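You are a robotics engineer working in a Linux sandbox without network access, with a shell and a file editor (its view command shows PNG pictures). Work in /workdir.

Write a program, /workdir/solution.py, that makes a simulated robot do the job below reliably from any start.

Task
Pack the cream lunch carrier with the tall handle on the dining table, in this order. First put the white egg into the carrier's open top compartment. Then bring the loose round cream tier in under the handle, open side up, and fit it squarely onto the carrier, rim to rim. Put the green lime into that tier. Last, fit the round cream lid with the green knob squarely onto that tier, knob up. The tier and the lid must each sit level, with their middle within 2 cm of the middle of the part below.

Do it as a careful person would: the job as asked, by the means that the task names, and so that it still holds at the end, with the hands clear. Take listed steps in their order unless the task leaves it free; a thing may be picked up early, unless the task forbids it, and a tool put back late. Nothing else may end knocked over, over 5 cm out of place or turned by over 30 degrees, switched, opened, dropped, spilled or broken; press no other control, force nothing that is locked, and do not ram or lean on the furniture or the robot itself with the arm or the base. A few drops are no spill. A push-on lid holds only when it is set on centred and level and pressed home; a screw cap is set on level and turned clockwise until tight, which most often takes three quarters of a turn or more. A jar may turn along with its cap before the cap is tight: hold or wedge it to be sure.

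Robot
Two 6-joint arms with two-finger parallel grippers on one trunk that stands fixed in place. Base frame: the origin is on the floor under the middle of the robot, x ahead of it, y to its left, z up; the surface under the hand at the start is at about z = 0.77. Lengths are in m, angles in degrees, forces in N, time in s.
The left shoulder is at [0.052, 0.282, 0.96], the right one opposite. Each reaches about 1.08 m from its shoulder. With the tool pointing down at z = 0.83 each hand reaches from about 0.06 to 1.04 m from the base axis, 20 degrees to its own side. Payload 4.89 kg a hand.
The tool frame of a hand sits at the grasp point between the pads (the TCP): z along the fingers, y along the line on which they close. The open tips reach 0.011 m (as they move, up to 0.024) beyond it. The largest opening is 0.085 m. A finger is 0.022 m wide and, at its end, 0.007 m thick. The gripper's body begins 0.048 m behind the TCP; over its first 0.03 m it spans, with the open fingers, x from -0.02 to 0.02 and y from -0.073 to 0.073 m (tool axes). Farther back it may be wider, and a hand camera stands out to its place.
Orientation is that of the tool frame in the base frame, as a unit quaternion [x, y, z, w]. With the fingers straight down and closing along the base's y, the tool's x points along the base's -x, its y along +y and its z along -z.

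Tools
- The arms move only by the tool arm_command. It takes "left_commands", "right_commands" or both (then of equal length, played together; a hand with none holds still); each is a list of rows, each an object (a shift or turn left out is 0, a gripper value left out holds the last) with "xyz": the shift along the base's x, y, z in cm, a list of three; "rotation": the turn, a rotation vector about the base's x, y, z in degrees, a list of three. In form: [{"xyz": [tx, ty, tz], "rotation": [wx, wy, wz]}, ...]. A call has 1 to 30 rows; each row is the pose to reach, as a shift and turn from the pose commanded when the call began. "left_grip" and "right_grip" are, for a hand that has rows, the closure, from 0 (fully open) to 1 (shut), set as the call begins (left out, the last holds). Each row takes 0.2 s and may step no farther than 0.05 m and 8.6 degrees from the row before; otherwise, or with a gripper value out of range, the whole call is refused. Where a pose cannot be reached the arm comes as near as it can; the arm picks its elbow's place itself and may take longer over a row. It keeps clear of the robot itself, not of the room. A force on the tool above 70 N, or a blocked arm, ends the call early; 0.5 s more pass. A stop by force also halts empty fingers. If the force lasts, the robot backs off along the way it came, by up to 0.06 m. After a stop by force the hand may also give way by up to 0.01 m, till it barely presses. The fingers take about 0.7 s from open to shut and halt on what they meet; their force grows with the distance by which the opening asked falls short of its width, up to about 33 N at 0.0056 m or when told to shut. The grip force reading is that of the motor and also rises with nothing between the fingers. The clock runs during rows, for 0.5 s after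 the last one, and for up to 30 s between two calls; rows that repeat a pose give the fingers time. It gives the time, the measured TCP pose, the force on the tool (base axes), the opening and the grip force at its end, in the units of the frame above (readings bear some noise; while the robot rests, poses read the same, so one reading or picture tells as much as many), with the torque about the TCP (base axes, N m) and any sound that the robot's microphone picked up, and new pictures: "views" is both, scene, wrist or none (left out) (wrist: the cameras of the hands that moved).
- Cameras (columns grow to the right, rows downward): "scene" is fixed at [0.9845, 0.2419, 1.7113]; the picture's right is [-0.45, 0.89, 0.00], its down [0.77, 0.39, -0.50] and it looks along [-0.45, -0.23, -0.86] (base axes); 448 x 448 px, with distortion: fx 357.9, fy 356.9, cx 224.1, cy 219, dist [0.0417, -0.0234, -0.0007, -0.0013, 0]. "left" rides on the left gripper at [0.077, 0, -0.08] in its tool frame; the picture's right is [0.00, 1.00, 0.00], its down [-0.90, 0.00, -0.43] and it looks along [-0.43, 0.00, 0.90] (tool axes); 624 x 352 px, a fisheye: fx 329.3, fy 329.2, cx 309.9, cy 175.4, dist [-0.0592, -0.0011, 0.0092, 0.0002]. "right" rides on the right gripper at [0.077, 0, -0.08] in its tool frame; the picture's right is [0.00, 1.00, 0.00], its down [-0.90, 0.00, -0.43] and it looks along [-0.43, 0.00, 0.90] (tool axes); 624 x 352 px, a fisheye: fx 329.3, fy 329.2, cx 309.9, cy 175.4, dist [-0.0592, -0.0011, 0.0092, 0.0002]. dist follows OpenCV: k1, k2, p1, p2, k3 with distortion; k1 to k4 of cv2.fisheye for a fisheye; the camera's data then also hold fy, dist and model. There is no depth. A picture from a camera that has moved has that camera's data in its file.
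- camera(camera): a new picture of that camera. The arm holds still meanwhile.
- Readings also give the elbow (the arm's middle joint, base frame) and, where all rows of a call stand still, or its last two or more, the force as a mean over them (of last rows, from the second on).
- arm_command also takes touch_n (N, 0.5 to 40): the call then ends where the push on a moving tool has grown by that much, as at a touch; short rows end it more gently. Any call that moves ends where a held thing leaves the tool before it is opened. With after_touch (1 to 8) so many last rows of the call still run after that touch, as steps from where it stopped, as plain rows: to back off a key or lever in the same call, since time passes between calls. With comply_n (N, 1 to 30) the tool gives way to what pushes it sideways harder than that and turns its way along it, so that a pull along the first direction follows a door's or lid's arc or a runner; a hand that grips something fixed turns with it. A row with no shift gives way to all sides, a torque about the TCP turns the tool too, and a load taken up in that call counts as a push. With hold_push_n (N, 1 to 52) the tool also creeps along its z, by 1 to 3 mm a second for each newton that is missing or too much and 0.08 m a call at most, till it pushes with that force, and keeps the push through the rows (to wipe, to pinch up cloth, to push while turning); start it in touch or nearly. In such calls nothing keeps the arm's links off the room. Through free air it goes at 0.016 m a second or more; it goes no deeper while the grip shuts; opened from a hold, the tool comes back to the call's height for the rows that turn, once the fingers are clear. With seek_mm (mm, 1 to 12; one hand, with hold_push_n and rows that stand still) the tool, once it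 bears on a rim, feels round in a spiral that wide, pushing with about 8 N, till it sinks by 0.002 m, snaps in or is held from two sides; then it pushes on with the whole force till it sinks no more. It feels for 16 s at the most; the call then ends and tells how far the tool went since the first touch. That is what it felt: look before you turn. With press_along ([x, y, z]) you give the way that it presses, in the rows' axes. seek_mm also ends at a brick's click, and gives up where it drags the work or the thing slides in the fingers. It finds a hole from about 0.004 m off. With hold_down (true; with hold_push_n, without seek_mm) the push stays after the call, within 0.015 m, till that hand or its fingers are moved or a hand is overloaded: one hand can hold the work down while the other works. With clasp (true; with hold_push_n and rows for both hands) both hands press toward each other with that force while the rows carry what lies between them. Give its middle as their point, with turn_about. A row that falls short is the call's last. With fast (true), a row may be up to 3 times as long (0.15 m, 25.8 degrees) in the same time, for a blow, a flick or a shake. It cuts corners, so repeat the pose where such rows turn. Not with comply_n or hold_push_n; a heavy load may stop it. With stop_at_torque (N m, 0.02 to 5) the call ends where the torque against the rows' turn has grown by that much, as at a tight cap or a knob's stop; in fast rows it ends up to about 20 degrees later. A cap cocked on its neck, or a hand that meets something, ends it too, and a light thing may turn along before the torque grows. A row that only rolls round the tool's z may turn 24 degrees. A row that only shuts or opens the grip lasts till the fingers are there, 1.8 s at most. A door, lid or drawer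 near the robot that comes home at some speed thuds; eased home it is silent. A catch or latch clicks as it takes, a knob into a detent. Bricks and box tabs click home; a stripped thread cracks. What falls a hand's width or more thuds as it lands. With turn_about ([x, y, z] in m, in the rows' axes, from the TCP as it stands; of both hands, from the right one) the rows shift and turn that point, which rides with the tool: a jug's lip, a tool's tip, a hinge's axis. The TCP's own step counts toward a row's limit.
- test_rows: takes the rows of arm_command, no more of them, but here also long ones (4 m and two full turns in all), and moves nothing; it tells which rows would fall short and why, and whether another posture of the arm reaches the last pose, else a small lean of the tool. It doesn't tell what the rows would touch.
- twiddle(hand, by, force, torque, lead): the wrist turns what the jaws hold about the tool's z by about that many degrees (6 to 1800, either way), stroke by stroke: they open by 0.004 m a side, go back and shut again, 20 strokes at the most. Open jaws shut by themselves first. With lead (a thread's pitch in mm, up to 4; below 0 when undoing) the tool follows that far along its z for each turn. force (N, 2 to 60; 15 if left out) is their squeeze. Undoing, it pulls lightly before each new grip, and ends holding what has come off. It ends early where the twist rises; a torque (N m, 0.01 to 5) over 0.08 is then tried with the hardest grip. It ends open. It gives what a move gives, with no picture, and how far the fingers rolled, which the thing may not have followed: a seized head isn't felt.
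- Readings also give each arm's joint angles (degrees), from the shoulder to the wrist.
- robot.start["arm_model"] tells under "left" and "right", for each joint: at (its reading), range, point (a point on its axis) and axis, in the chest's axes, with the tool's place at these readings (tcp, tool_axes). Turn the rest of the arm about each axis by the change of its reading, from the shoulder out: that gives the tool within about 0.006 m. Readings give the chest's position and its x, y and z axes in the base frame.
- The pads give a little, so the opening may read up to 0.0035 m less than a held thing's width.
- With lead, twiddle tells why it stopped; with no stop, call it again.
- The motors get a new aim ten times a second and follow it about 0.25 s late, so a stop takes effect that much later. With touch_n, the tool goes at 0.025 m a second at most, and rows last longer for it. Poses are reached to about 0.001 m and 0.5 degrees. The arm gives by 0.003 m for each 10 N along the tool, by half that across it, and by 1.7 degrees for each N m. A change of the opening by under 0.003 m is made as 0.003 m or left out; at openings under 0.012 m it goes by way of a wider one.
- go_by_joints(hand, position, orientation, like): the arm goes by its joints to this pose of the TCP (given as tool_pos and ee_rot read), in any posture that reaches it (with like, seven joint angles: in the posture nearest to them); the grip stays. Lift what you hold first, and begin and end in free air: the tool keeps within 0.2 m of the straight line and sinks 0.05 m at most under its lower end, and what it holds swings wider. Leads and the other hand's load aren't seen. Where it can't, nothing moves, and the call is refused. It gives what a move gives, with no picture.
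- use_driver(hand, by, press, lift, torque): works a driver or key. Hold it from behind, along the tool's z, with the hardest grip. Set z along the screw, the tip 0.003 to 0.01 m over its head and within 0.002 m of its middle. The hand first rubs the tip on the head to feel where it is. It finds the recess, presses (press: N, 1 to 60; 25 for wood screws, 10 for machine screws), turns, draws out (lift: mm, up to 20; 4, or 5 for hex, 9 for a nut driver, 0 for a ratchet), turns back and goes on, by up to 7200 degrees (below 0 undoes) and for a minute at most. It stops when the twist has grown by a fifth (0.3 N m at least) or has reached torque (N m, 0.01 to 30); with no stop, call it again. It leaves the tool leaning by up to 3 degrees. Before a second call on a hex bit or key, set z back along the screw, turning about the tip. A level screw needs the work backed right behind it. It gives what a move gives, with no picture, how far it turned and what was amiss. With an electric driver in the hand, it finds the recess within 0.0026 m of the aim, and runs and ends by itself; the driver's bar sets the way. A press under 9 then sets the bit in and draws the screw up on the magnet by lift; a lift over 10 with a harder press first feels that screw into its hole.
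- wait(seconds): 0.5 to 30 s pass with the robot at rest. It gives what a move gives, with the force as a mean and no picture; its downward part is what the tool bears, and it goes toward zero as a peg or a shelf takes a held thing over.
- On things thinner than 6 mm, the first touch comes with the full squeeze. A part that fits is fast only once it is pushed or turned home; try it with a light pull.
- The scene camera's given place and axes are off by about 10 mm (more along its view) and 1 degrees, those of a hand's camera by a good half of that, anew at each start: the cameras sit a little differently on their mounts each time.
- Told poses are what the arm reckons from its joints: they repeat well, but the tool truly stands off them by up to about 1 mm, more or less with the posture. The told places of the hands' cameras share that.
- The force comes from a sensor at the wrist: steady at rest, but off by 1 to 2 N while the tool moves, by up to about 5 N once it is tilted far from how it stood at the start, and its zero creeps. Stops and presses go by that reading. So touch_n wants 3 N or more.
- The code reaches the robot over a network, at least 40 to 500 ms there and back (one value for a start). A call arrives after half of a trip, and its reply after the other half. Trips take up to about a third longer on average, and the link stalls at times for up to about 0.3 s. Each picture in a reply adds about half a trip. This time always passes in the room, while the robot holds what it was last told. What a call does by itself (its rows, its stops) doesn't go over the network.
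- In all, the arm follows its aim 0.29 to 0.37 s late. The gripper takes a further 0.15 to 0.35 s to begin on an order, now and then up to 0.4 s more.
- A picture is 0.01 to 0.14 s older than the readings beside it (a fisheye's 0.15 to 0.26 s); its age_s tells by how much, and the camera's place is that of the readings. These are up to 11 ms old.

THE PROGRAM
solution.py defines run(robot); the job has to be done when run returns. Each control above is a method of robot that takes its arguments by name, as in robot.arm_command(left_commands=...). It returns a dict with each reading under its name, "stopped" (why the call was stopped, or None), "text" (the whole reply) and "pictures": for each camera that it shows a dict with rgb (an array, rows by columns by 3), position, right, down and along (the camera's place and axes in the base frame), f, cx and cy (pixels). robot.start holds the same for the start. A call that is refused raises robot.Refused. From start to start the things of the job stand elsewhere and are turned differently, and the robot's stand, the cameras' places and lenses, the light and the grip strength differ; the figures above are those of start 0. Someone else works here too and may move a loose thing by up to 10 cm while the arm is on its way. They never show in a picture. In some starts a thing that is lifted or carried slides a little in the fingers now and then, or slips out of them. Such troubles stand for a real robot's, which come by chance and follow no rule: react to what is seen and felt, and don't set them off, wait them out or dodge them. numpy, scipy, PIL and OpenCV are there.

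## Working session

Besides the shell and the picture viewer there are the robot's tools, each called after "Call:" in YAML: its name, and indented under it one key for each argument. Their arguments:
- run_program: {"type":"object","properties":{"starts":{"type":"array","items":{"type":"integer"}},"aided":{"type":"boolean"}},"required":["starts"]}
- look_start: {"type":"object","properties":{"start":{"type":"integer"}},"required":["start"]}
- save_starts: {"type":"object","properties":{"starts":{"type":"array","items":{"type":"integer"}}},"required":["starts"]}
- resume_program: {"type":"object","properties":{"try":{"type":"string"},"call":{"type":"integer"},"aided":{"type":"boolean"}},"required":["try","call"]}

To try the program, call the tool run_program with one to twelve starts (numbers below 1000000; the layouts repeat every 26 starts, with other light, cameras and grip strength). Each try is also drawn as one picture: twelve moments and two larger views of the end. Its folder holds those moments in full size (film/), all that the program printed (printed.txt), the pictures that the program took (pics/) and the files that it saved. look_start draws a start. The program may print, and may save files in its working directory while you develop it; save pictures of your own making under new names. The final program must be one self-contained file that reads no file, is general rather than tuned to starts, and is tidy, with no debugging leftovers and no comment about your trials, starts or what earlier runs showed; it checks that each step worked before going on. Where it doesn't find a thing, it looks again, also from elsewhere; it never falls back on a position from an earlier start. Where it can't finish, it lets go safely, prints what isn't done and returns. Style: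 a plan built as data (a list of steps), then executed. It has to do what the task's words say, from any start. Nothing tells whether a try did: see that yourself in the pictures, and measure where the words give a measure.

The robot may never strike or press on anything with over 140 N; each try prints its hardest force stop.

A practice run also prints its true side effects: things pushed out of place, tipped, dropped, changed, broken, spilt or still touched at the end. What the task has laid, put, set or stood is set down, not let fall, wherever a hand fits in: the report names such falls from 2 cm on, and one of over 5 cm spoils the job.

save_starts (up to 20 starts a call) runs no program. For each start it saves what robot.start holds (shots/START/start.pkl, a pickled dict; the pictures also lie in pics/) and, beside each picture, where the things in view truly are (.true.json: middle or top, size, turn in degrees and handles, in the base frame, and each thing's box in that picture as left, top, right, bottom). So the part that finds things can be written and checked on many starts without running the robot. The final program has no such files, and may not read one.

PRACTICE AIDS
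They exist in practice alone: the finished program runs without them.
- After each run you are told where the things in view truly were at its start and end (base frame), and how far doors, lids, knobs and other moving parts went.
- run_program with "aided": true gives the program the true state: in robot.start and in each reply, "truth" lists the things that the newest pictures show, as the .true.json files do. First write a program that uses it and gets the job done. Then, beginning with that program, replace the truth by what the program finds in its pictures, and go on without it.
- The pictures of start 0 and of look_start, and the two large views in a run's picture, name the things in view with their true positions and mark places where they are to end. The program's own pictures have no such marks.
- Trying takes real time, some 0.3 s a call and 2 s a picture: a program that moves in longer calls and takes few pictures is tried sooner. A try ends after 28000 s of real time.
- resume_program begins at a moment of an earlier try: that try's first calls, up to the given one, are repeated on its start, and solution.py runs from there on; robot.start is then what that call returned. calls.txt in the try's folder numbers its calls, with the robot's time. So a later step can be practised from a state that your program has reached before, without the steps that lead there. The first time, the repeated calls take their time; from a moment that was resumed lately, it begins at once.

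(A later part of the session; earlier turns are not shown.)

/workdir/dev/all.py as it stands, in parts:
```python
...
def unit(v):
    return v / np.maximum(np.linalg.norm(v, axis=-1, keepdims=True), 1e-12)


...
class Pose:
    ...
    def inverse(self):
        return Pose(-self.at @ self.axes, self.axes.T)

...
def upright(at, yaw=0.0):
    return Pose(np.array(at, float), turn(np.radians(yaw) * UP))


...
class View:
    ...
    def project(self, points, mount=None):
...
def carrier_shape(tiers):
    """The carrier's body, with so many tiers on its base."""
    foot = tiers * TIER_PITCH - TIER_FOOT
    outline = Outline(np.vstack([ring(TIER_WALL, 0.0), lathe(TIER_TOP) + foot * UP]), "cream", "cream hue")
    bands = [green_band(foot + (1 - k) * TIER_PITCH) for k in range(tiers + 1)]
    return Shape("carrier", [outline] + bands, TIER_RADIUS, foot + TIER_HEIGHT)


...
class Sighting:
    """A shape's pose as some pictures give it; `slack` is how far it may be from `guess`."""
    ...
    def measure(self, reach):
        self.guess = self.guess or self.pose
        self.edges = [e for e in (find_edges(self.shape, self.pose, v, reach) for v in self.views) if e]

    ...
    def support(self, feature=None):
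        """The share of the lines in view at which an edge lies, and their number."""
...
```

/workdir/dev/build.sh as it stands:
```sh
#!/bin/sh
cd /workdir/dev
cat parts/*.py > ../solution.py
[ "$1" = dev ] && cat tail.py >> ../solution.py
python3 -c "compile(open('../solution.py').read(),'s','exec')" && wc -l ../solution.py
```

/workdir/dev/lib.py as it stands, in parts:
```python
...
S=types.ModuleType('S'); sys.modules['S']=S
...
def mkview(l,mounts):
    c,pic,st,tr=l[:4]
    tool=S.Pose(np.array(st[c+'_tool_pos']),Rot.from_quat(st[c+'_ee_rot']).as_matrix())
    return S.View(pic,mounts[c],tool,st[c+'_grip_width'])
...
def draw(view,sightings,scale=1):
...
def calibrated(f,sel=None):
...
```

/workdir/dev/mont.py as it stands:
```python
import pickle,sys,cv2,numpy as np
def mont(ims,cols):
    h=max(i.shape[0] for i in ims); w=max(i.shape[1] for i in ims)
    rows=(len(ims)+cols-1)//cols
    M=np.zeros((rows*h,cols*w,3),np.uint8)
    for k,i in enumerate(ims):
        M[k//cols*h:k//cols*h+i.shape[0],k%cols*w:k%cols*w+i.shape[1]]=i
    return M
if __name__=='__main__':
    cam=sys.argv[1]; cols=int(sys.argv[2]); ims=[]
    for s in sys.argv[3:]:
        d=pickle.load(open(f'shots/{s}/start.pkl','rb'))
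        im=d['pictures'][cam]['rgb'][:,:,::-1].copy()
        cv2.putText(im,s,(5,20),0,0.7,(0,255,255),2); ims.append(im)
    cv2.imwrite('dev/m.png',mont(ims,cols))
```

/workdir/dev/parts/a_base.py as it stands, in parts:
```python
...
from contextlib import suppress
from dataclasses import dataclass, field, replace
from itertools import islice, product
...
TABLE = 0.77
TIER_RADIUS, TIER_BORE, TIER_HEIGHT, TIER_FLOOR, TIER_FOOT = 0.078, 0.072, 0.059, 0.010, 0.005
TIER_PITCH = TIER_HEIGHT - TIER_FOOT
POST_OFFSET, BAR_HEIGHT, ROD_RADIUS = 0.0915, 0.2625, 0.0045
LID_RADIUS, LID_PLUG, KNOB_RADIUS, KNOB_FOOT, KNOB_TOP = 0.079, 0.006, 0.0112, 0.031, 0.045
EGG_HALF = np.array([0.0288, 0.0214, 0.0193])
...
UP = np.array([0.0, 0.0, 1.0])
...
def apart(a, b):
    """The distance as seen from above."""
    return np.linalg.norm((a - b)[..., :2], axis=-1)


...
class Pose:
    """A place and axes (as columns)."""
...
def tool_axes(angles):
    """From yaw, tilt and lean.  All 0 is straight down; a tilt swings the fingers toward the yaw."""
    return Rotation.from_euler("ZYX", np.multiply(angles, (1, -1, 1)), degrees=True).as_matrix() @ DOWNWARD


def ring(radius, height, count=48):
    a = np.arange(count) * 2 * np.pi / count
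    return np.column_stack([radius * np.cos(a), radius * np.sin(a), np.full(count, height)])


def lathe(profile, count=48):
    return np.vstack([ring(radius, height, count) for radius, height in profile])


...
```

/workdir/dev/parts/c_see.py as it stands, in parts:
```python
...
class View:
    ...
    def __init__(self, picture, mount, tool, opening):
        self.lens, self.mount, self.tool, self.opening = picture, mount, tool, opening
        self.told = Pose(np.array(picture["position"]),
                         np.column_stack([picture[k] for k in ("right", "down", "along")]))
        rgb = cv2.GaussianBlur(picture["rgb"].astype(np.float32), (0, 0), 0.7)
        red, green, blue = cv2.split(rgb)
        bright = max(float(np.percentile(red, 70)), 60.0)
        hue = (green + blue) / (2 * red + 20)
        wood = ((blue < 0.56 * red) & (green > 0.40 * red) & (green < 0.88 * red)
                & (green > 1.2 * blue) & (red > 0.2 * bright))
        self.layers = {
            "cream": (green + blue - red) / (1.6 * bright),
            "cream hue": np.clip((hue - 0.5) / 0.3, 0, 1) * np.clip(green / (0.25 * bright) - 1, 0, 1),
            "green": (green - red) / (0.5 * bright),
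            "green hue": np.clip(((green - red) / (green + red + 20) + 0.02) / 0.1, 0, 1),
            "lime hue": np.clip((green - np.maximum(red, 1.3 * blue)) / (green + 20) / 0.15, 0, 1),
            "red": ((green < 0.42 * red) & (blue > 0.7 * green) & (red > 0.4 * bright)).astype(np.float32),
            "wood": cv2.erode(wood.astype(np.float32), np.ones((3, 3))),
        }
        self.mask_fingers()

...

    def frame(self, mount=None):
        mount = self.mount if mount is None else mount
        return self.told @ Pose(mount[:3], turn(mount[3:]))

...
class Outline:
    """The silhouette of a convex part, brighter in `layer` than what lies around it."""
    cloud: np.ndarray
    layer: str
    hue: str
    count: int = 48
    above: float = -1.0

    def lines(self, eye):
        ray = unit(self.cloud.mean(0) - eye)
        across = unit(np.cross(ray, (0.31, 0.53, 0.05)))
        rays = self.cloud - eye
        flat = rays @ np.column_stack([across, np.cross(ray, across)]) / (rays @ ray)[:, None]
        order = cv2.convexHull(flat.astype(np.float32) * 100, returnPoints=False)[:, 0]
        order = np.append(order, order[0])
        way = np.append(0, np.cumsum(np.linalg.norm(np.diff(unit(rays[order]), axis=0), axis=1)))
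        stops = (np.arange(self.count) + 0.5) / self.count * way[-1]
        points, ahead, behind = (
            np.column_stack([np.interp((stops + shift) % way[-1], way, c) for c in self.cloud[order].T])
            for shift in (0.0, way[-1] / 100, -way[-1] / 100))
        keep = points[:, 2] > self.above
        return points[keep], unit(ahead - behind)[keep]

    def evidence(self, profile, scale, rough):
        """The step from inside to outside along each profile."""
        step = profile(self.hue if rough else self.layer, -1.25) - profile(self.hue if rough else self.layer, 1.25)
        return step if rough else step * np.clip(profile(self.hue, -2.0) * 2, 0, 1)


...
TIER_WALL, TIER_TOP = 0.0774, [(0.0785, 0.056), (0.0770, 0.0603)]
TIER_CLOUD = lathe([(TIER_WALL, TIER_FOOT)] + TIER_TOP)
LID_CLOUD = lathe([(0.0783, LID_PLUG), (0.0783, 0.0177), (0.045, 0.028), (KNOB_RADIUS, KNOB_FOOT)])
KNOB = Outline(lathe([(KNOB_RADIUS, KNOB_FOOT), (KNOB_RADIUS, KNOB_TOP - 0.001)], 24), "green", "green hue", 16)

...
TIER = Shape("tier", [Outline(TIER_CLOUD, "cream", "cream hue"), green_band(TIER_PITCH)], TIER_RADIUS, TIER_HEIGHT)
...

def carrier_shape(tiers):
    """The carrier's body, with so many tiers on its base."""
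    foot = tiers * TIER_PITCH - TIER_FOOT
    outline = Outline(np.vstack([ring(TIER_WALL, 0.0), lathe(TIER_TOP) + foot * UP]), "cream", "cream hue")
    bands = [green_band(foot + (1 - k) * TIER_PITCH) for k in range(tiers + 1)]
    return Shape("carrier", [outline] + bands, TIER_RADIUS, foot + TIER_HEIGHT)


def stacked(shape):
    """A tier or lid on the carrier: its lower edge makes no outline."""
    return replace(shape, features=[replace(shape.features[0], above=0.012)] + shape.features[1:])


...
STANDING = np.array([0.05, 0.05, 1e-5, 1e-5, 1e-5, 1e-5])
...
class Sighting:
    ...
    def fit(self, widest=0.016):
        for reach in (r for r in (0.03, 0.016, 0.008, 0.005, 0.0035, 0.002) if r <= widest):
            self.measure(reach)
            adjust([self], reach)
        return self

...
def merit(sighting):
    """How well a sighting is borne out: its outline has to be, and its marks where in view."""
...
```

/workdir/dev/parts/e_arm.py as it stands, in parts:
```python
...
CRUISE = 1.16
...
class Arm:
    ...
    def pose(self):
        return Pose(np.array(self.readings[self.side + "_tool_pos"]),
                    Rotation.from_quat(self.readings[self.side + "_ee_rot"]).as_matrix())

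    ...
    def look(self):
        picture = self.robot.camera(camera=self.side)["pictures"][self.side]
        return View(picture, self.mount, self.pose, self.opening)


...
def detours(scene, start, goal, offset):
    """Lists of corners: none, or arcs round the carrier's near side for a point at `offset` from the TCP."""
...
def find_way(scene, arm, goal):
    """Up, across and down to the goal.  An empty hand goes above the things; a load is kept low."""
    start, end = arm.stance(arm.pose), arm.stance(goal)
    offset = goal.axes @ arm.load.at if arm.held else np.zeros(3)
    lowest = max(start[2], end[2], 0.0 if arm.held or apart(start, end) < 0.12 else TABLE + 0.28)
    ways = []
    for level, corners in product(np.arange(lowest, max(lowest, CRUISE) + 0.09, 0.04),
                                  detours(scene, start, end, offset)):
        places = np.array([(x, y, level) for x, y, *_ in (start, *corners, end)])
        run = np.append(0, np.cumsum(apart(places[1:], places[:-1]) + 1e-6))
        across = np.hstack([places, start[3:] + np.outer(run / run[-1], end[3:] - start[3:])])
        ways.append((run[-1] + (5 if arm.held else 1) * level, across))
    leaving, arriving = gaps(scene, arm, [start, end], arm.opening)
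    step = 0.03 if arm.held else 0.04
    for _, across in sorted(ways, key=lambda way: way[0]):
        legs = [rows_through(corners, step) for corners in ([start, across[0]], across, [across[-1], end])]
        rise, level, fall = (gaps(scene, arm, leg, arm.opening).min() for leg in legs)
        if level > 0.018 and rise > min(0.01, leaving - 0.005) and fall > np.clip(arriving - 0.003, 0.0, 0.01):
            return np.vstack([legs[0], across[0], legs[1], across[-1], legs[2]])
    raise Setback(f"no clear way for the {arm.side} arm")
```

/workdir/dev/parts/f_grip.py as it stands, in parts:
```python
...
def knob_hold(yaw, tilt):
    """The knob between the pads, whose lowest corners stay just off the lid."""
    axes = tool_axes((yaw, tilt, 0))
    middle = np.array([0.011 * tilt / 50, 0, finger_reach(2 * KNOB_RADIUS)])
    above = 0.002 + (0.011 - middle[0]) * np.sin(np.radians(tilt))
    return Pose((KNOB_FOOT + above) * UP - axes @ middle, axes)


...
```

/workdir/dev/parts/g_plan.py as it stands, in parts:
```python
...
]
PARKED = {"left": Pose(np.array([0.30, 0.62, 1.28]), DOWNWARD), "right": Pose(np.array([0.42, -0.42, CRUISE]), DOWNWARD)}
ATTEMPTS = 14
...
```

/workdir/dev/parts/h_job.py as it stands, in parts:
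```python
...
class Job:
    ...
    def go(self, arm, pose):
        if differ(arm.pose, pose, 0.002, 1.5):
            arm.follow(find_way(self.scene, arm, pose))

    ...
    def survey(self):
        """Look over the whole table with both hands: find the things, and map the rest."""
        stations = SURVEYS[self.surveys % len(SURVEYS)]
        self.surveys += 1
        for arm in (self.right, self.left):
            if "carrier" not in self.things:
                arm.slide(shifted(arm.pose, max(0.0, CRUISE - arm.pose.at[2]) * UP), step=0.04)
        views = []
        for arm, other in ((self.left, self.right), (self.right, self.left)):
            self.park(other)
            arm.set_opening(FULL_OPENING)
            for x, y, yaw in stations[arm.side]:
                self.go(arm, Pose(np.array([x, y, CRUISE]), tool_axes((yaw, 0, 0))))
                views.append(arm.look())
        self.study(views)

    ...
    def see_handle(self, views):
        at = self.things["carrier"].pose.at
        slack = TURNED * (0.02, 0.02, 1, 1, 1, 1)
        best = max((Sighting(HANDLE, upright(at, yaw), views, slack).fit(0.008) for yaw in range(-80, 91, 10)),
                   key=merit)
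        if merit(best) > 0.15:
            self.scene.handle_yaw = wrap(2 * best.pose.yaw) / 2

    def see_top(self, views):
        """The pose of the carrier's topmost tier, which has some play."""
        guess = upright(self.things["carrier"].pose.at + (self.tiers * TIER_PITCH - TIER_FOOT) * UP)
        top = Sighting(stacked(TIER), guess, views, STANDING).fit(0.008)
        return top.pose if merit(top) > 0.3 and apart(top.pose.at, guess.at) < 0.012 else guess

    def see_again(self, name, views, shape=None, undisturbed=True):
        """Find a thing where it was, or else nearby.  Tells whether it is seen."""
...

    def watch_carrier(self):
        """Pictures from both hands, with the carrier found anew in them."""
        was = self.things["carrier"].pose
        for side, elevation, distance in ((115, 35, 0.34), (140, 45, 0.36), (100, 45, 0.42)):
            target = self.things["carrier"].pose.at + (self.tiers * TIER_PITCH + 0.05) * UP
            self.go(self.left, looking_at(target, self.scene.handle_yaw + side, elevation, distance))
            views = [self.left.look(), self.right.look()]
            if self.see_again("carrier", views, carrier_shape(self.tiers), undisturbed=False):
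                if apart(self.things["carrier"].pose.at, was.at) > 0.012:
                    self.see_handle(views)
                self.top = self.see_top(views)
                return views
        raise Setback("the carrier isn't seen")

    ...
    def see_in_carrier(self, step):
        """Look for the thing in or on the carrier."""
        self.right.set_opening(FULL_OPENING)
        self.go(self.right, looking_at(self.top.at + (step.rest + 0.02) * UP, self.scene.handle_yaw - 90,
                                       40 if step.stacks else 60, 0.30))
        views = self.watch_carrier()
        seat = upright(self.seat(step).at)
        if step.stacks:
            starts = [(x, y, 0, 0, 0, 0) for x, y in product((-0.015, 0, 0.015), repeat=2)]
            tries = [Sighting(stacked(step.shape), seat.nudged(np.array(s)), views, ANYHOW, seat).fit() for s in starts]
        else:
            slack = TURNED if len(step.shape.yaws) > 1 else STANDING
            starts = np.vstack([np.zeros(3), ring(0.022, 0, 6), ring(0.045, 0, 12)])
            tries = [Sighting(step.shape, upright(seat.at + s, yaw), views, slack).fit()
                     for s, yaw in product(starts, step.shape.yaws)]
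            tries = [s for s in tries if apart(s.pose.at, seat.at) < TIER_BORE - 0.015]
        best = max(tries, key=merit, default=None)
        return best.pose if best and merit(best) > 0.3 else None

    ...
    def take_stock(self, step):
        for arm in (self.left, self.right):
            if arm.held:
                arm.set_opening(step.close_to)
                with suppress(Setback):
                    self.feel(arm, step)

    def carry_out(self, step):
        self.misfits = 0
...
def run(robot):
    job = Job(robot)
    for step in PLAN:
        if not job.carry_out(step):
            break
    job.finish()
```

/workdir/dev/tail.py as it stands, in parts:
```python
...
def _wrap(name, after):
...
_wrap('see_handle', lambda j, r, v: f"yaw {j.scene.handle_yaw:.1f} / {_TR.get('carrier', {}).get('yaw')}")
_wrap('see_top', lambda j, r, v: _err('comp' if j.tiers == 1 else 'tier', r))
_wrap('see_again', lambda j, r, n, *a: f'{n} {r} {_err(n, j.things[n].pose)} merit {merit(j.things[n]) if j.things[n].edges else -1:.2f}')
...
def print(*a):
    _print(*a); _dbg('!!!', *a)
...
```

```bash
cd /workdir; head -95 runs/006_start0/dbg.txt | cut -c1-230
```

```text
    6.8 left {'left_grip': 0.0}  [0.4978, 0.258, 1.1598] w 0.0851 0.0 F [0.0, 1.4, 0.0] 
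    25.7 right {'right_grip': 0.0}  [0.4204, -0.42, 1.1605] w 0.0851 0.2 F [0.0, 0.1, 0.1] 
51.6 see_handle [0, 1, 2, 3, 4, 5, 6, 7] yaw -0.8 / 180.0 cpu 0.4
51.6 see_top [0, 1, 2, 3, 4, 5, 6, 7] [-0.2, 0.0, 0.0] tilt 0.0/0 cpu 0.0
51.6 study [0, 1, 2, 3, 4, 5, 6, 7] 
      egg [-0.1, 0.1, -0.0] tilt 0.0/0 merit 0.96 at [0.628 0.033]
      lime [-0.4, 0.4, -0.0] tilt 0.0/0 merit 0.94 at [ 0.382 -0.1  ]
      carrier [-0.3, 0.1, -0.0] tilt 0.0/0 merit 0.93 at [ 0.71 -0.27]
      tier [0.4, -0.3, 0.0] tilt 0.0/0 merit 0.90 at [0.409 0.361]
      lid [0.5, -0.4, 0.0] tilt 0.0/0 merit 0.80 at [0.758 0.22 ]
      mounts [  1.4   1.3   1.6 -11.5   4.2  -5.8] [ 1.4  4.5 -7.1 -9.7 -3.8  3.3] cpu 7.5
    60.7 right {'right_grip': 0.15294117647058836}  [0.3999, -0.2196, 1.1601] w 0.0725 0.2 F [0.1, 1.0, 0.2] 
65.6 see_again [8] egg True [-0.1, 0.2, -0.0] tilt 0.0/0 merit 0.95 cpu 0.1
    68.8 right {'touch_n': 4.0}  [0.6259, 0.0303, 0.8009] w 0.072 0.0 F [0.4, 0.1, 0.6] 
68.8 see_again [9] egg True [-0.1, 0.2, 0.0] tilt 0.0/0 merit 0.94 cpu 0.1
    70.9 right {'right_grip': 0.5529411764705883}  [0.6259, 0.0303, 0.801] w 0.0423 15.5 F [0.4, -0.5, 0.7] 
88.7 see_again [10, 11] carrier True [-0.6, 0.1, -0.0] tilt 0.0/0 merit 0.81 cpu 0.1
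88.7 see_top [10, 11] [-0.7, 0.1, -0.0] tilt 0.0/0 cpu 0.0
    93.1 right {'touch_n': 5.0}  [0.7081, -0.32, 0.9222] w 0.0423 15.6 F [0.2, 0.2, -0.9] 
    97.0 right {'touch_n': 5.0}  [0.7096, -0.2855, 0.8668] w 0.0423 15.1 F [1.0, 0.1, -0.9] 
    98.6 right {'touch_n': 4.0} stopped in row 5 (right hand): TOUCH's line, as far along as t [0.7098, -0.2856, 0.861] w 0.0423 15.5 F [1.0, -0.3, 0.6] 
    99.9 right {'right_grip': 0.40000000000000013}  [0.7098, -0.2856, 0.8611] w 0.0507 0.1 F [1.0, 0.3, 0.3] 
    105.4 right {'right_grip': 0.0}  [0.708, -0.3859, 0.9361] w 0.0848 0.0 F [0.1, 0.6, -0.9] 
108.3 see_again [12, 13] carrier True [-0.3, -0.1, 0.0] tilt 0.0/0 merit 0.97 cpu 0.1
108.3 see_top [12, 13] [-0.4, -0.1, 0.0] tilt 0.0/0 cpu 0.0
108.3 see_in_carrier None egg [-0.3, -0.6, 0.0] tilt 0.0/0 true [0.71, -0.275, 0.849] mounts [  1.8   1.2   1.7 -11.5   3.6  -6. ] [  0.7   3.5  -6.8 -11.8  -2.6   3.5] cpu 1.0
    119.1 right {'right_grip': 0.6}  [0.7082, -0.3372, 1.0351] w 0.0344 0.1 F [-0.1, -0.7, -0.2] 
126.7 see_again [14] tier True [0.3, 0.0, 0.0] tilt 0.0/0 merit 0.89 cpu 0.1
    130.2 right {'touch_n': 4.0}  [0.4616, 0.3076, 0.815] w 0.0344 0.1 F [0.7, 0.2, 0.7] 
130.2 see_again [15] tier True [0.3, 0.1, 0.0] tilt 0.0/0 merit 0.87 cpu 0.1
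    132.1 right {'right_grip': 1.0}  [0.4626, 0.3082, 0.8153] w 0.0048 30.0 F [0.7, 0.1, 0.2] 
134.1 see_load [16] tier [0.4, 0.0, 0.2] tilt 0.1/0 load [ 3.6 71.5 45.8] cpu 0.1
152.6 see_again [17, 18] carrier True [-0.4, -0.1, 0.0] tilt 0.0/0 merit 0.47 cpu 0.2
152.6 see_top [17, 18] [-0.3, -0.1, 0.0] tilt 0.0/0 cpu 0.0
152.6 see_load [17, 18] tier [-0.2, 0.1, 0.7] tilt 0.4/0 load [ 3.6 71.3 45.3] cpu 0.2
    156.8 right {'touch_n': 5.0}  [0.7112, -0.4066, 0.9343] w 0.0048 30.1 F [0.6, 0.0, -0.7] 
    160.3 right {'touch_n': 5.0}  [0.7116, -0.3424, 0.9334] w 0.0048 30.5 F [0.0, -0.7, -1.3] 
    162.8 right {'touch_n': 4.0} stopped in row 10 (right hand): TOUCH's line, as far along as  [0.7121, -0.342, 0.9185] w 0.0048 30.8 F [0.3, 0.7, 1.1] 
    164.3 right {'right_grip': 0.7176470588235294}  [0.7121, -0.342, 0.9185] w 0.0241 0.0 F [0.6, 0.4, 0.5] 
    169.5 right {'right_grip': 0.0}  [0.7104, -0.4118, 0.9784] w 0.0848 0.1 F [-0.2, -0.1, -0.9] 
174.1 see_again [19, 20] carrier True [-0.3, 0.0, 0.0] tilt 0.0/0 merit 0.58 cpu 0.2
174.1 see_top [19, 20] [-0.3, 0.0, 0.0] tilt 0.0/0 cpu 0.0
174.1 see_in_carrier None tier [0.2, -0.2, 0.2] tilt 0.1/0 true [0.709, -0.27, 0.902] mounts [  2.1   1.3   1.7 -11.3   3.3  -5.6] [  0.3   3.2  -6.7 -12.4  -1.8   3.7] cpu 0.4
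    184.1 right {'right_grip': 0.15294117647058836}  [0.7079, -0.3963, 1.0451] w 0.072 0.1 F [0.2, -0.6, -1.3] 
189.0 see_again [21] lime True [-0.2, 0.4, -0.0] tilt 0.0/0 merit 0.95 cpu 0.1
    192.3 right {'touch_n': 4.0}  [0.3819, -0.0993, 0.8014] w 0.072 0.0 F [-0.1, 0.0, 0.7] 
192.3 see_again [22] lime True [-0.2, 0.4, -0.0] tilt 0.0/0 merit 0.95 cpu 0.1
    195.0 right {'right_grip': 0.5764705882352942}  [0.3819, -0.0993, 0.8017] w 0.0384 10.7 F [-0.1, -0.2, 2.9] 
211.1 see_again [23, 24] carrier True [-0.6, 0.3, 0.0] tilt 0.0/0 merit 0.75 cpu 0.2
211.1 see_top [23, 24] [-0.0, 0.2, 0.0] tilt 0.0/0 cpu 0.0
    215.5 right {'touch_n': 5.0}  [0.7085, -0.32, 0.9771] w 0.0384 10.1 F [0.5, -0.4, -1.2] 
    219.4 right {'touch_n': 5.0}  [0.7079, -0.2861, 0.9203] w 0.0384 10.3 F [0.5, -0.1, -0.1] 
    220.9 right {'touch_n': 4.0} stopped in row 5 (right hand): TOUCH's line, as far along as t [0.7087, -0.2855, 0.917] w 0.0384 9.8 F [0.6, 0.2, -0.9] 
    222.3 right {'right_grip': 0.4117647058823529}  [0.7087, -0.2855, 0.9171] w 0.0496 0.0 F [0.7, -0.1, -0.1] 
    227.7 right {'right_grip': 0.0}  [0.7067, -0.3859, 0.9921] w 0.0851 0.0 F [0.4, 0.3, -0.7] 
230.6 see_again [25, 26] carrier True [-0.5, -0.0, 0.0] tilt 0.0/0 merit 0.94 cpu 0.1
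230.6 see_top [25, 26] [-0.5, 0.8, 0.0] tilt 0.0/0 cpu 0.0
230.6 see_in_carrier None lime [-0.6, 0.4, 0.0] tilt 0.0/0 true [0.709, -0.266, 0.902] mounts [  2.4   1.1   1.8 -11.6   3.   -5.7] [  0.3   3.2  -6.7 -12.3  -1.8   3.9] cpu 0.5
    241.9 right {'right_grip': 0.45882352941176474}  [0.7083, -0.3369, 1.0896] w 0.0465 0.1 F [0.4, -0.7, 0.2] 
247.4 see_again [27] lid True [0.5, -0.1, 0.0] tilt 0.0/0 merit 0.83 cpu 0.2
    250.8 right {'touch_n': 4.0}  [0.7481, 0.2139, 0.8271] w 0.0465 0.1 F [0.2, -0.1, -0.4] 
250.8 see_again [28] lid False [0.5, -0.1, 0.0] tilt 0.0/0 merit 0.83 cpu 0.1
!!! fit the lid onto that tier: the lid isn't where it was
    261.6 left {'left_grip': 0.0}  [0.3001, 0.6202, 1.28] w 0.0851 0.0 F [0.5, 0.9, -0.7] 
    289.7 right {'right_grip': 0.0}  [0.4203, -0.4197, 1.1604] w 0.0851 0.1 F [0.1, -0.5, -0.2] 
310.8 see_handle [29, 30, 31, 32, 33, 34, 35, 36, 37] yaw -0.9 / 180.0 cpu 0.5
310.8 see_top [29, 30, 31, 32, 33, 34, 35, 36, 37] [-0.5, 1.1, -0.0] tilt 0.0/0 cpu 0.0
310.8 study [29, 30, 31, 32, 33, 34, 35, 36, 37] 
      carrier [-0.4, 0.2, -0.0] tilt 0.0/0 merit 0.89 at [ 0.71 -0.27]
      lid [1.2, 0.0, 0.0] tilt 0.0/0 merit 0.78 at [0.758 0.22 ]
      mounts [  2.6   0.8   2.  -12.2   3.   -5.9] [  0.    3.3  -6.6 -12.2  -1.3   3.2] cpu 2.2
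    314.7 right {'right_grip': 0.45882352941176474}  [0.4503, -0.2503, 1.1599] w 0.0465 0.0 F [0.2, 0.1, 0.3] 
321.3 see_again [38] lid True [1.2, 0.1, 0.0] tilt 0.0/0 merit 0.78 cpu 0.2
    324.7 right {'touch_n': 4.0}  [0.7488, 0.2143, 0.8269] w 0.0465 0.1 F [-1.1, 0.2, 0.0] 
324.7 see_again [39] lid False [1.2, 0.1, 0.0] tilt 0.0/0 merit 0.78 cpu 0.1
!!! fit the lid onto that tier: the lid isn't where it was
    335.3 left {'left_grip': 0.0}  [0.2995, 0.6194, 1.2795] w 0.0851 0.1 F [0.0, 0.7, -0.7] 
!!! fit the lid onto that tier: no clear way for the left arm
    336.4 left {'left_grip': 0.0}  [0.2995, 0.6194, 1.2795] w 0.0851 0.0 F [-0.1, 0.7, -0.7] 
    365.0 right {'right_grip': 0.0}  [0.4198, -0.4195, 1.1604] w 0.0851 0.0 F [0.1, 0.1, 0.0] 
386.0 see_handle [40, 41, 42, 43, 44, 45, 46, 47, 48] yaw -0.6 / 180.0 cpu 0.5
386.0 see_top [40, 41, 42, 43, 44, 45, 46, 47, 48] [-0.3, 1.0, -0.0] tilt 0.0/0 cpu 0.0
386.0 study [40, 41, 42, 43, 44, 45, 46, 47, 48] 
      carrier [-0.2, 0.0, -0.0] tilt 0.0/0 merit 0.89 at [ 0.71 -0.27]
      lid [0.9, 0.0, 0.0] tilt 0.0/0 merit 0.78 at [0.758 0.22 ]
      mounts [  2.8   0.7   2.3 -12.4   2.7  -6.1] [ -0.1   3.3  -6.6 -12.4  -1.2   3.4] cpu 2.4
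    390.1 right {'right_grip': 0.45882352941176474}  [0.4493, -0.2492, 1.1596] w 0.0465 0.1 F [0.1, -0.2, -0.7] 
396.8 see_again [49] lid True [0.9, 0.1, 0.0] tilt 0.0/0 merit 0.79 cpu 0.2
    400.4 right {'touch_n': 4.0}  [0.7483, 0.2139, 0.8268] w 0.0465 0.0 F [-0.6, -0.2, 0.5] 
400.4 see_again [50] lid False [0.9, 0.1, 0.0] tilt 0.0/0 merit 0.79 cpu 0.1
!!! fit the lid onto that tier: the lid isn't where it was
    411.1 left {'left_grip': 0.0}  [0.3002, 0.6202, 1.2805] w 0.0851 0.1 F [0.4, 1.4, -0.6] 
!!! fit the lid onto that tier: no clear way for the left arm
    412.1 left {'left_grip': 0.0}  [0.3002, 0.6202, 1.2805] w 0.0851 0.0 F [0.2, 1.3, -0.4] 
    440.5 right {'right_grip': 0.0}  [0.4202, -0.4198, 1.1603] w 0.0851 0.0 F [0.3, -0.1, 0.2] 
```

View /workdir/runs/006_start0/film.png

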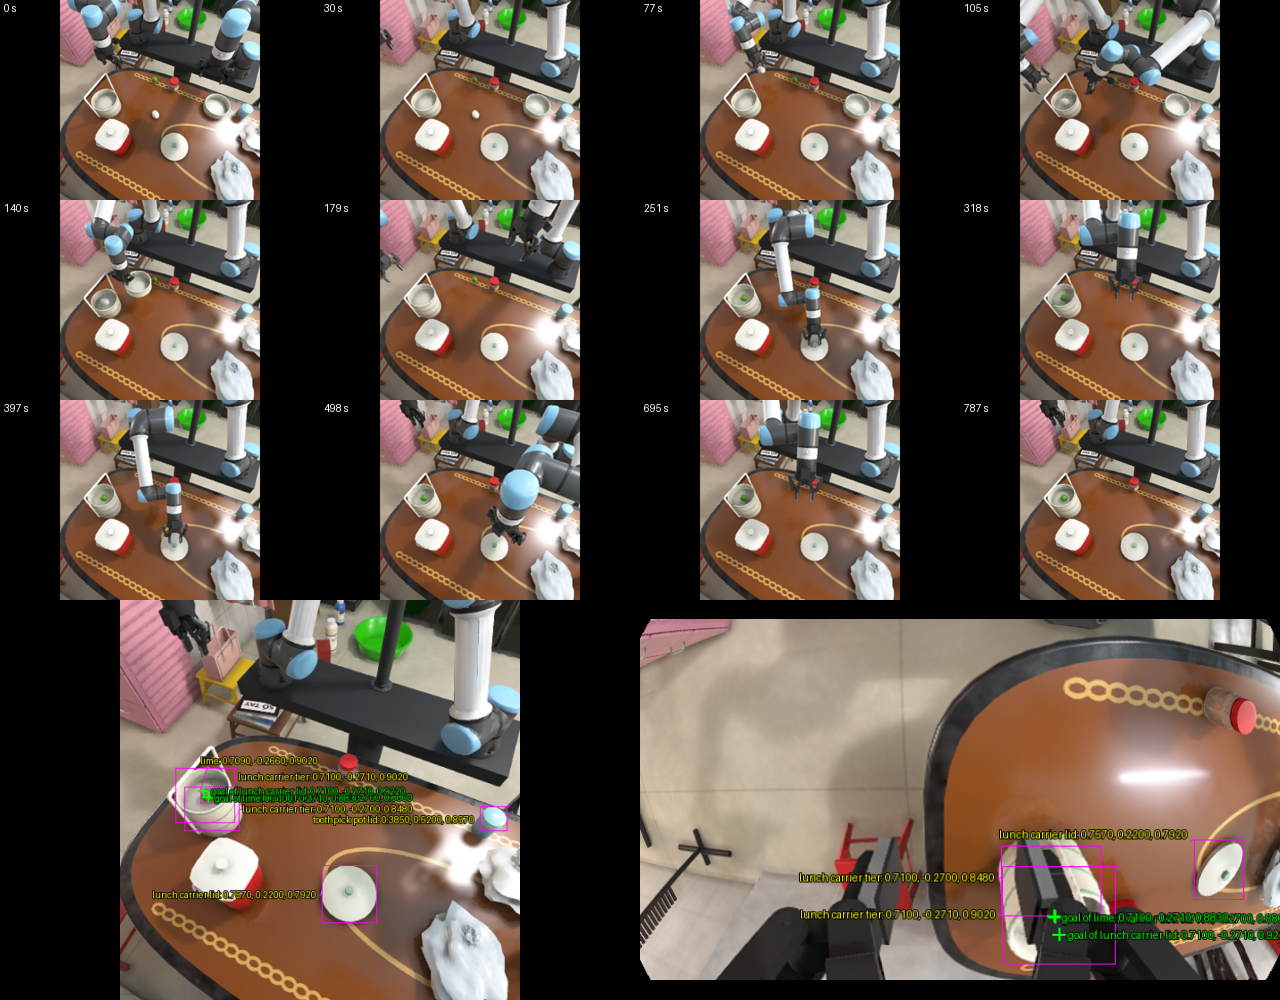

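```bash
cd /workdir/dev; cat >> lib.py <<'E'
def load(run):
    d=sorted(glob.glob(f'/workdir/runs/{run}*'))[-1]
    return pickle.load(open(d+'/log.pkl','rb')),pickle.load(open(d+'/ev.pkl','rb'))
def tpose(t,name=''):
    z=t['foot_top_z'][0]+(np.sin(np.radians(t['tilt']))*0.068 if name in('tier','lid') else 0)
    return S.upright([*t['centre'][:2],z],t['yaw'] if name=='egg' else 0)
def feats(s): return [(round(float(s.support(k)[0]),2),s.support(k)[1]) for k in range(len(s.shape.features))]
E
cat > t6.py <<'E'
from lib import *
L,E=load('006_start0'); M=E[-1]['mounts']; T=E[-1]['truth']; ims=[]
for i in (27,28):
    v=mkview(L[i],M); s=S.Sighting(S.LID,tpose(T['lid']),[v],S.STANDING); s.measure(0.002); print(i,feats(s)); ims.append(draw(v,[s],1.5))
for ii in ((17,18),(19,20)):
    V=[mkview(L[i],M) for i in ii]; s=S.Sighting(S.carrier_shape(1),tpose(T['carrier']),V,S.STANDING); s.measure(0.002); print(ii,feats(s)); ims+=[draw(v,[s],1.5) for v in V]
cv2.imwrite('m.png',mont(ims,2))
E
python3 t6.py
```

```text
27 [(0.83, 27), (0.43, 16)]
28 [(0.54, 45), (0.12, 16)]
(17, 18) [(0.56, 92), (0.49, 33), (0.49, 33)]
(19, 20) [(0.58, 96), (0.94, 34), (0.93, 34)]
```

View /workdir/dev/m.png

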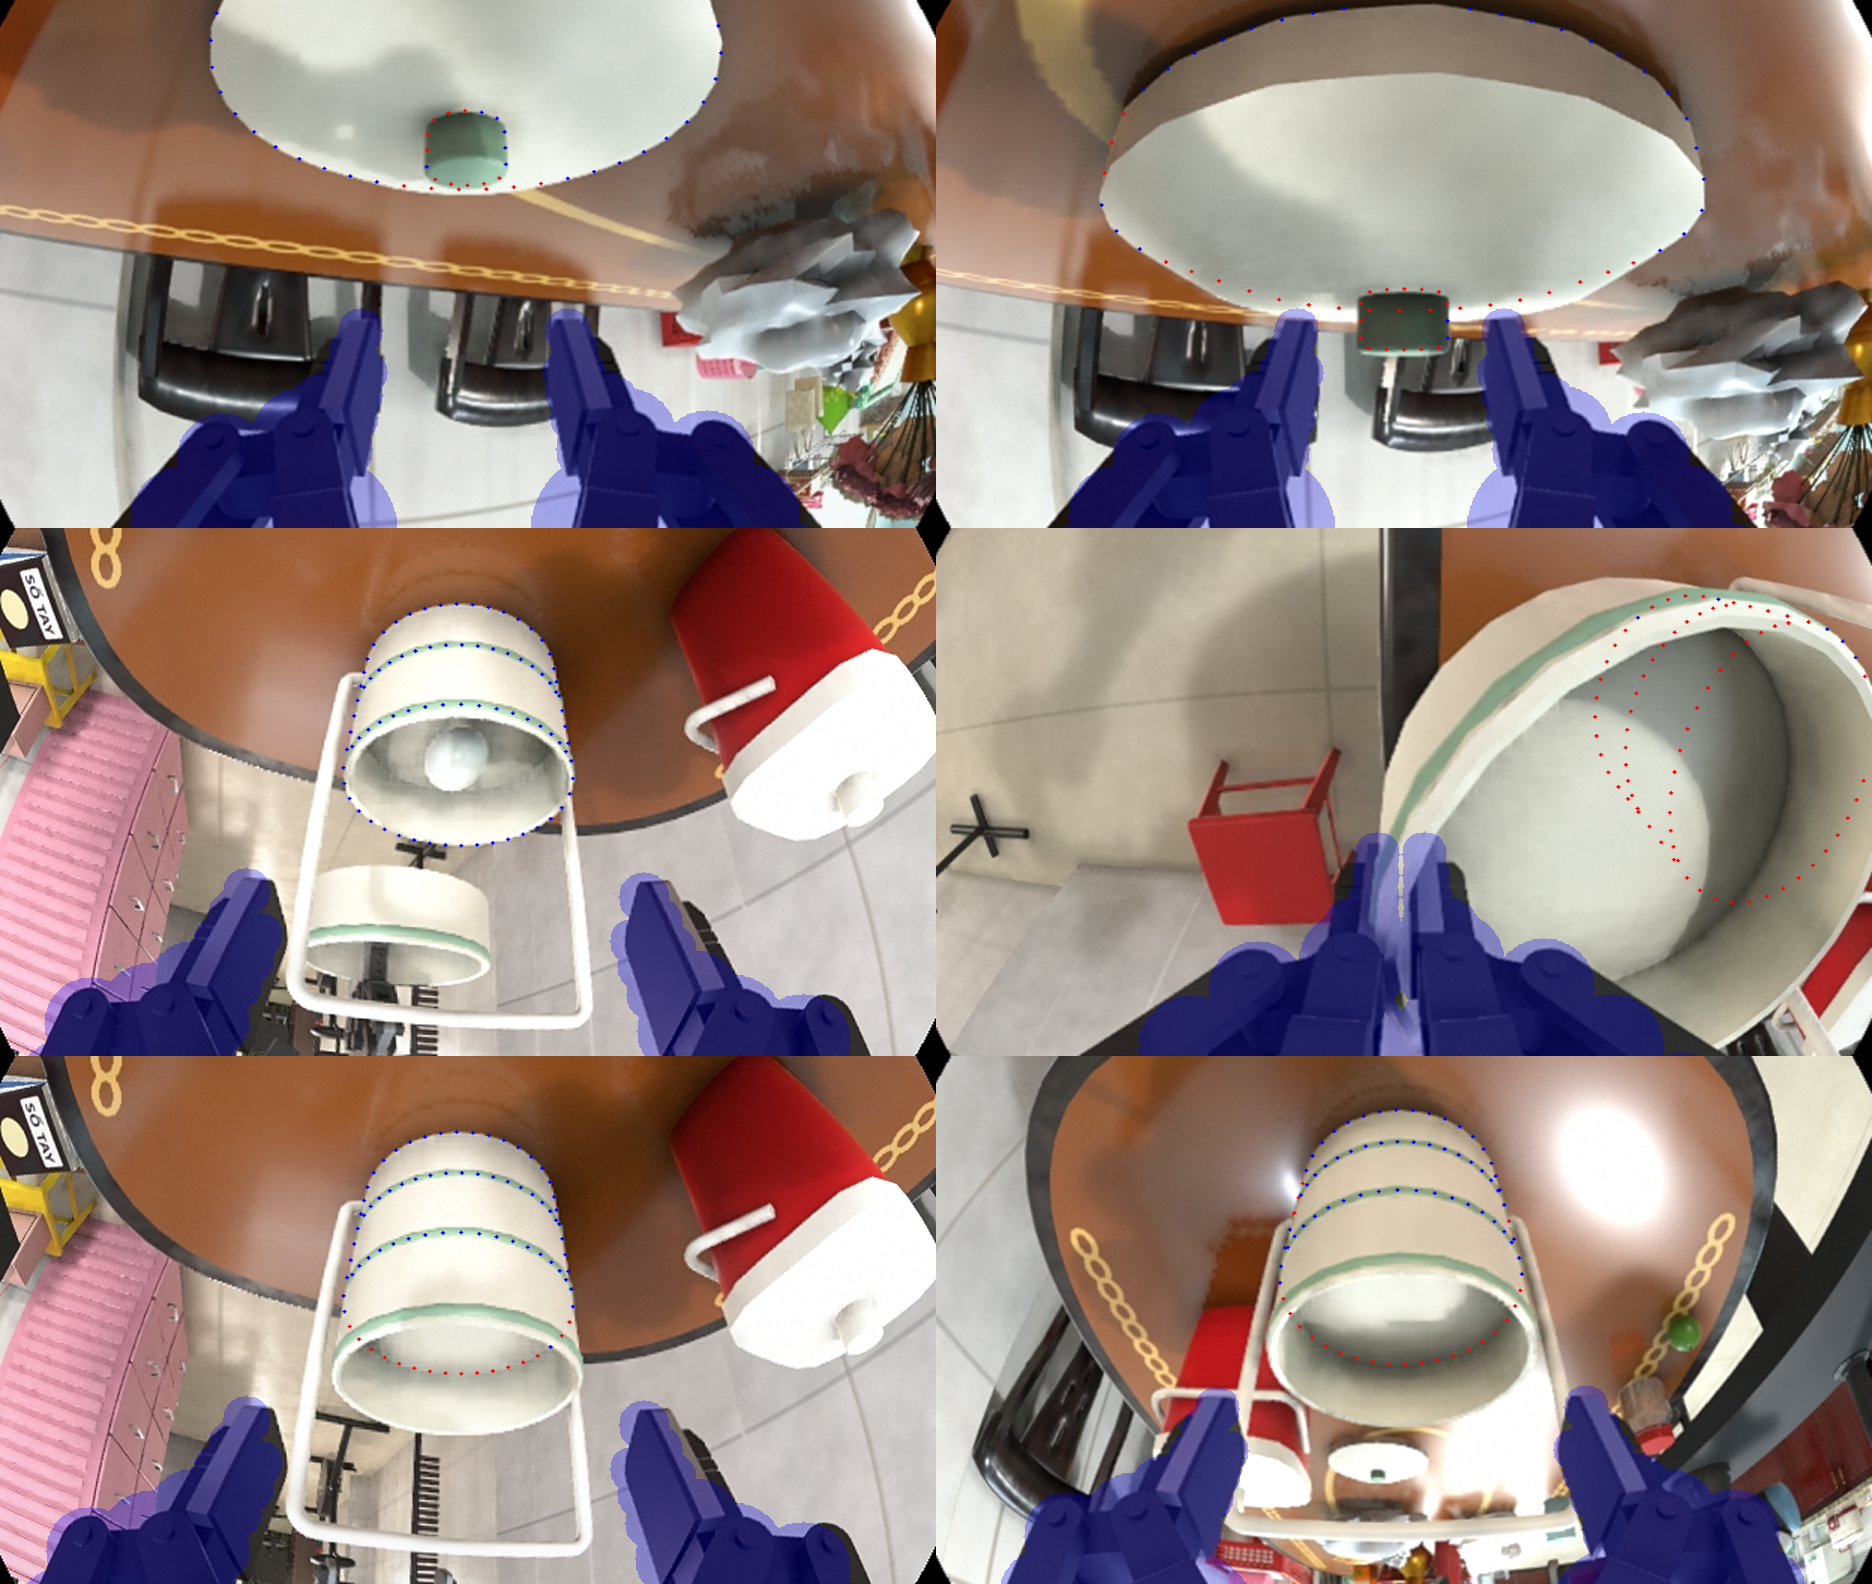

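```bash
cd /workdir/dev; cat > t7.py <<'E'
from lib import *
L,E=load('006_start0'); M=E[-1]['mounts']; T=E[-1]['truth']
v=mkview(L[28],M); P=tpose(T['lid'])
# draw rings on zoomed picture
im=cv2.resize(v.lens['rgb'][:,:,::-1].copy(),None,fx=3,fy=3,interpolation=cv2.INTER_CUBIC)
def dr(pts,col):
    for p in v.project(P(pts)): cv2.circle(im,tuple(np.round(((p+.5)*3-.5)*16).astype(int)),16,col,-1,cv2.LINE_AA,4)
e=P.inverse()(v.eye); print('eye',e); side=S.unit(np.cross(e,S.UP))
for z in (0.018,0.022,0.026,0.030,0.034,0.038,0.045):
    dr(np.array([side*r+z*S.UP for r in np.arange(-0.08,0.081,0.005)]),(0,0,255) if z==0.030 else (255,0,0))
cv2.imwrite('m.png',im[150:850,200:1700])
E
python3 t7.py
```

```text
eye [-0.1091 -0.0639  0.0531]
```

View /workdir/dev/m.png

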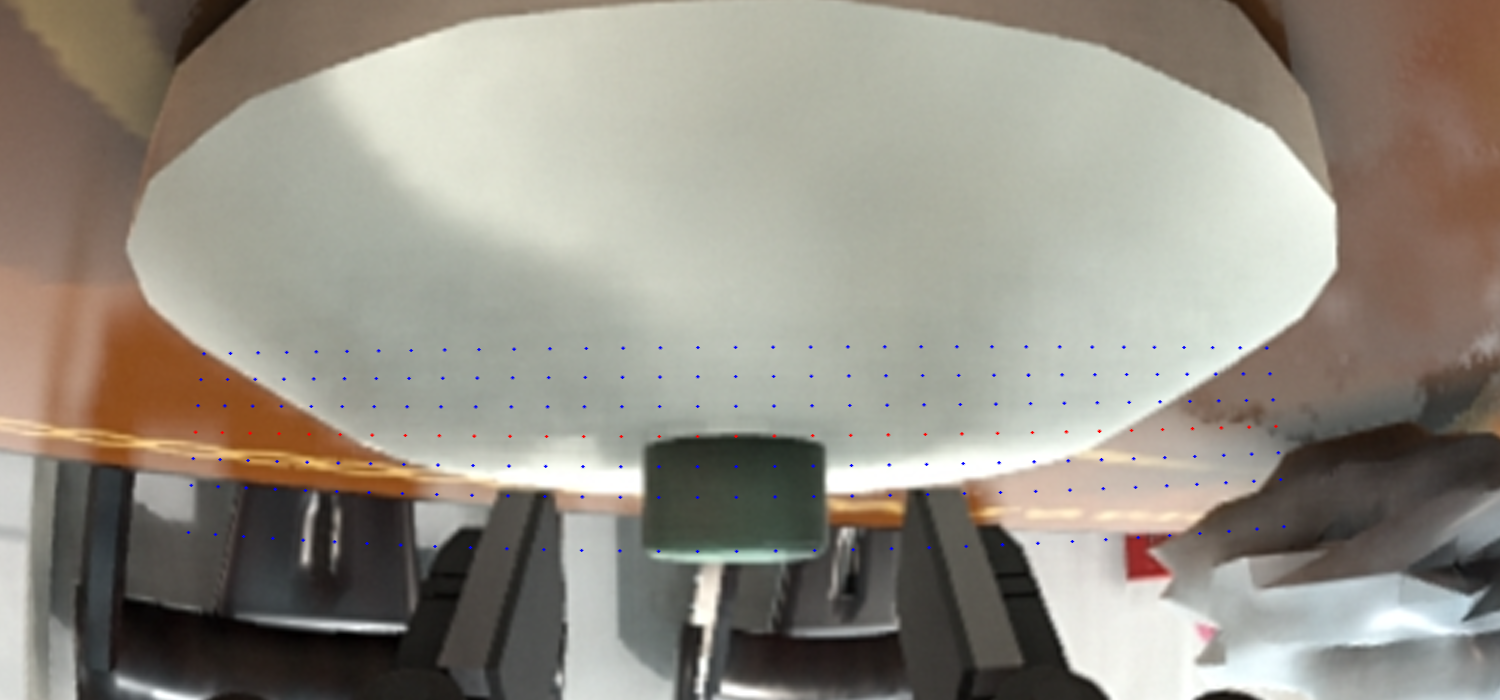

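```bash
cd /workdir/dev; python3 - <<'E'
def sub(p,*pairs):
    s=open('parts/'+p).read()
    for a,b in pairs:
        assert a in s,(p,a)
        s=s.replace(a,b)
    open('parts/'+p,'w').write(s)
sub('a_base.py',("0.0112, 0.031, 0.045","0.0112, 0.032, 0.045"),("from dataclasses import","from copy import copy\nfrom dataclasses import"))
sub('c_see.py',("(0.045, 0.028), (KNOB_RADIUS, KNOB_FOOT)])","(0.046, KNOB_FOOT)])"),
 ('(KNOB_RADIUS, KNOB_TOP - 0.001)], 24), "green", "green hue", 16)','(KNOB_RADIUS, KNOB_TOP)], 24), "green hue", "green hue", 16)'),
 ("+ 0.02) / 0.1, 0, 1),","+ 0.02) / 0.1, 0, 2),"),
 ("    above: float = -1.0\n","    heights: tuple = (-1.0, 1.0)\n"),
 ("keep = points[:, 2] > self.above","keep = (points[:, 2] > self.heights[0]) & (points[:, 2] < self.heights[1])"),
 ("above=0.012)]","heights=(0.012, 1.0))]"),
 ('''def carrier_shape(tiers):
    """The carrier's body, with so many tiers on its base."""
    foot = tiers * TIER_PITCH - TIER_FOOT
    outline = Outline(np.vstack([ring(TIER_WALL, 0.0), lathe(TIER_TOP) + foot * UP]), "cream", "cream hue")
''','''def carrier_shape(tiers, covered=False):
    """The carrier's body with so many tiers on its base; if `covered`, its rim makes no outline."""
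    foot = tiers * TIER_PITCH - TIER_FOOT
    outline = Outline(np.vstack([ring(TIER_WALL, 0.0), lathe(TIER_TOP) + foot * UP]), "cream", "cream hue",
                      heights=(-1.0, foot + TIER_PITCH if covered else 1.0))
'''),
 ('''    def frame(self, mount=None):''','''    def without(self, cloud):
        """The same picture less the part that a convex thing hides."""
        view = copy(self)
        hull = cv2.convexHull(self.project(cloud).astype(np.int32))
        view.layers = {**self.layers, "open": cv2.fillConvexPoly(self.layers["open"].copy(), hull, 0.0)}
        return view

    def frame(self, mount=None):'''))
sub('f_grip.py',("above = 0.002 + (","above = 0.0005 + ("))
sub('e_arm.py',("lowest = max(start[2], end[2], 0.0 if arm.held or apart(start, end) < 0.12 else TABLE + 0.28)",
 "lowest = max(start[2], end[2]) if arm.held or apart(start, end) < 0.12 else TABLE + 0.28"),
 ("ways.append((run[-1] + (5 if arm.held else 1) * level, across))","climb = abs(level - start[2]) + abs(level - end[2])\n        ways.append((run[-1] + (2.5 if arm.held else 0.5) * climb, across))"),
 ("product(np.arange(lowest, max(lowest, CRUISE) + 0.09, 0.04),\n                                  detours(scene, start, end, offset)):","product(levels, detours(scene, start, end, offset)):"),
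 ("    ways = []\n","    levels = [max(lowest, end[2]), *np.arange(lowest, max(lowest, CRUISE) + 0.09, 0.04)]\n    ways = []\n"))
sub('g_plan.py',("[0.30, 0.62, 1.28]","[0.30, 0.62, 1.20]"))
sub('h_job.py',('''                self.go(arm, Pose(np.array([x, y, CRUISE]), tool_axes((yaw, 0, 0))))
                views.append(arm.look())
''','''                with suppress(Setback):
                    self.go(arm, Pose(np.array([x, y, CRUISE]), tool_axes((yaw, 0, 0))))
                views.append(arm.look())
'''),
('''    def watch_carrier(self):
        """Pictures from both hands, with the carrier found anew in them."""
        was = self.things["carrier"].pose
''','''    def watch_carrier(self, covered=False):
        """Pictures from both hands, with the carrier found anew in them."""
        was, arm = self.things["carrier"].pose, self.right
'''),
('''            views = [self.left.look(), self.right.look()]
            if self.see_again("carrier", views, carrier_shape(self.tiers), undisturbed=False):
                if apart(self.things["carrier"].pose.at, was.at) > 0.012:
                    self.see_handle(views)
                self.top = self.see_top(views)
                return views
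''','''            views = [self.left.look(), arm.look()]
            clear = [views[0], views[1].without((arm.pose @ arm.load)(arm.held.features[0].cloud))] if arm.held else views
            if self.see_again("carrier", clear, carrier_shape(self.tiers, covered), undisturbed=False):
                if apart(self.things["carrier"].pose.at, was.at) > 0.012:
                    self.see_handle(clear)
                self.top = self.see_top(clear, covered)
                return views
'''),
('''    def see_top(self, views):''','''    def see_top(self, views, covered=False):'''),
('''        top = Sighting(stacked(TIER), guess, views, STANDING).fit(0.008)
''','''        top = Sighting(stacked(TIER, covered), guess, views, STANDING).fit(0.008)
'''),
('''40 if step.stacks else 60, 0.30))
        views = self.watch_carrier()''','''40 if step.stacks else 60, 0.30))
        views = self.watch_carrier(covered=step.stacks)'''))
sub('c_see.py',('''def stacked(shape):
    """A tier or lid on the carrier: its lower edge makes no outline."""
    return replace(shape, features=[replace(shape.features[0], heights=(0.012, 1.0))] + shape.features[1:])
''','''def stacked(shape, covered=False):
    """A tier or lid on the carrier: its lower edge makes no outline."""
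    outline = replace(shape.features[0], heights=(0.012, TIER_PITCH if covered else 1.0))
    return replace(shape, features=[outline] + shape.features[1:])
'''))
s=open('tail.py').read()
s=s.replace("_wrap('see_top', lambda j, r, v:","_wrap('see_top', lambda j, r, *v:")
open('tail.py','w').write(s)
E
cat > t6.py <<'E'
from lib import *
L,E=load('006_start0'); M=E[-1]['mounts']; T=E[-1]['truth']; ims=[]
for i in (27,28,39,50):
    v=mkview(L[i],M); s=S.Sighting(S.LID,tpose(T['lid']),[v],S.STANDING).fit(0.008); print(i,feats(s),(s.pose.at-tpose(T['lid']).at)*1000,S.merit(s))
for f in sorted(glob.glob('/workdir/runs/005*/log.pkl')):
    L,T,mounts,V,ss=calibrated(f); print(feats(ss[2]),round(S.merit(ss[2]),2))
E
python3 t6.py; ./build.sh dev
```

```text
27 [(0.93, 27), (0.89, 16)] [0.2416 0.0255 0.0005] 0.9310344827586207
28 [(0.77, 43), (0.78, 16)] [0.0886 0.0793 0.0013] 0.769956824514601
39 [(0.76, 42), (0.72, 16)] [0.1182 0.0576 0.0009] 0.7640039805661548
50 [(0.76, 44), (0.72, 16)] [0.1112 0.0748 0.0015] 0.7594525616454042
[(0.78, 308), (0.98, 96)] 0.78
[(0.87, 302), (0.98, 94)] 0.87
[(0.82, 286), (0.98, 90)] 0.82
[(0.83, 343), (0.95, 106)] 0.83
[(0.83, 321), (0.89, 106)] 0.83
[(0.82, 282), (0.98, 82)] 0.82
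1308 ../solution.py
```

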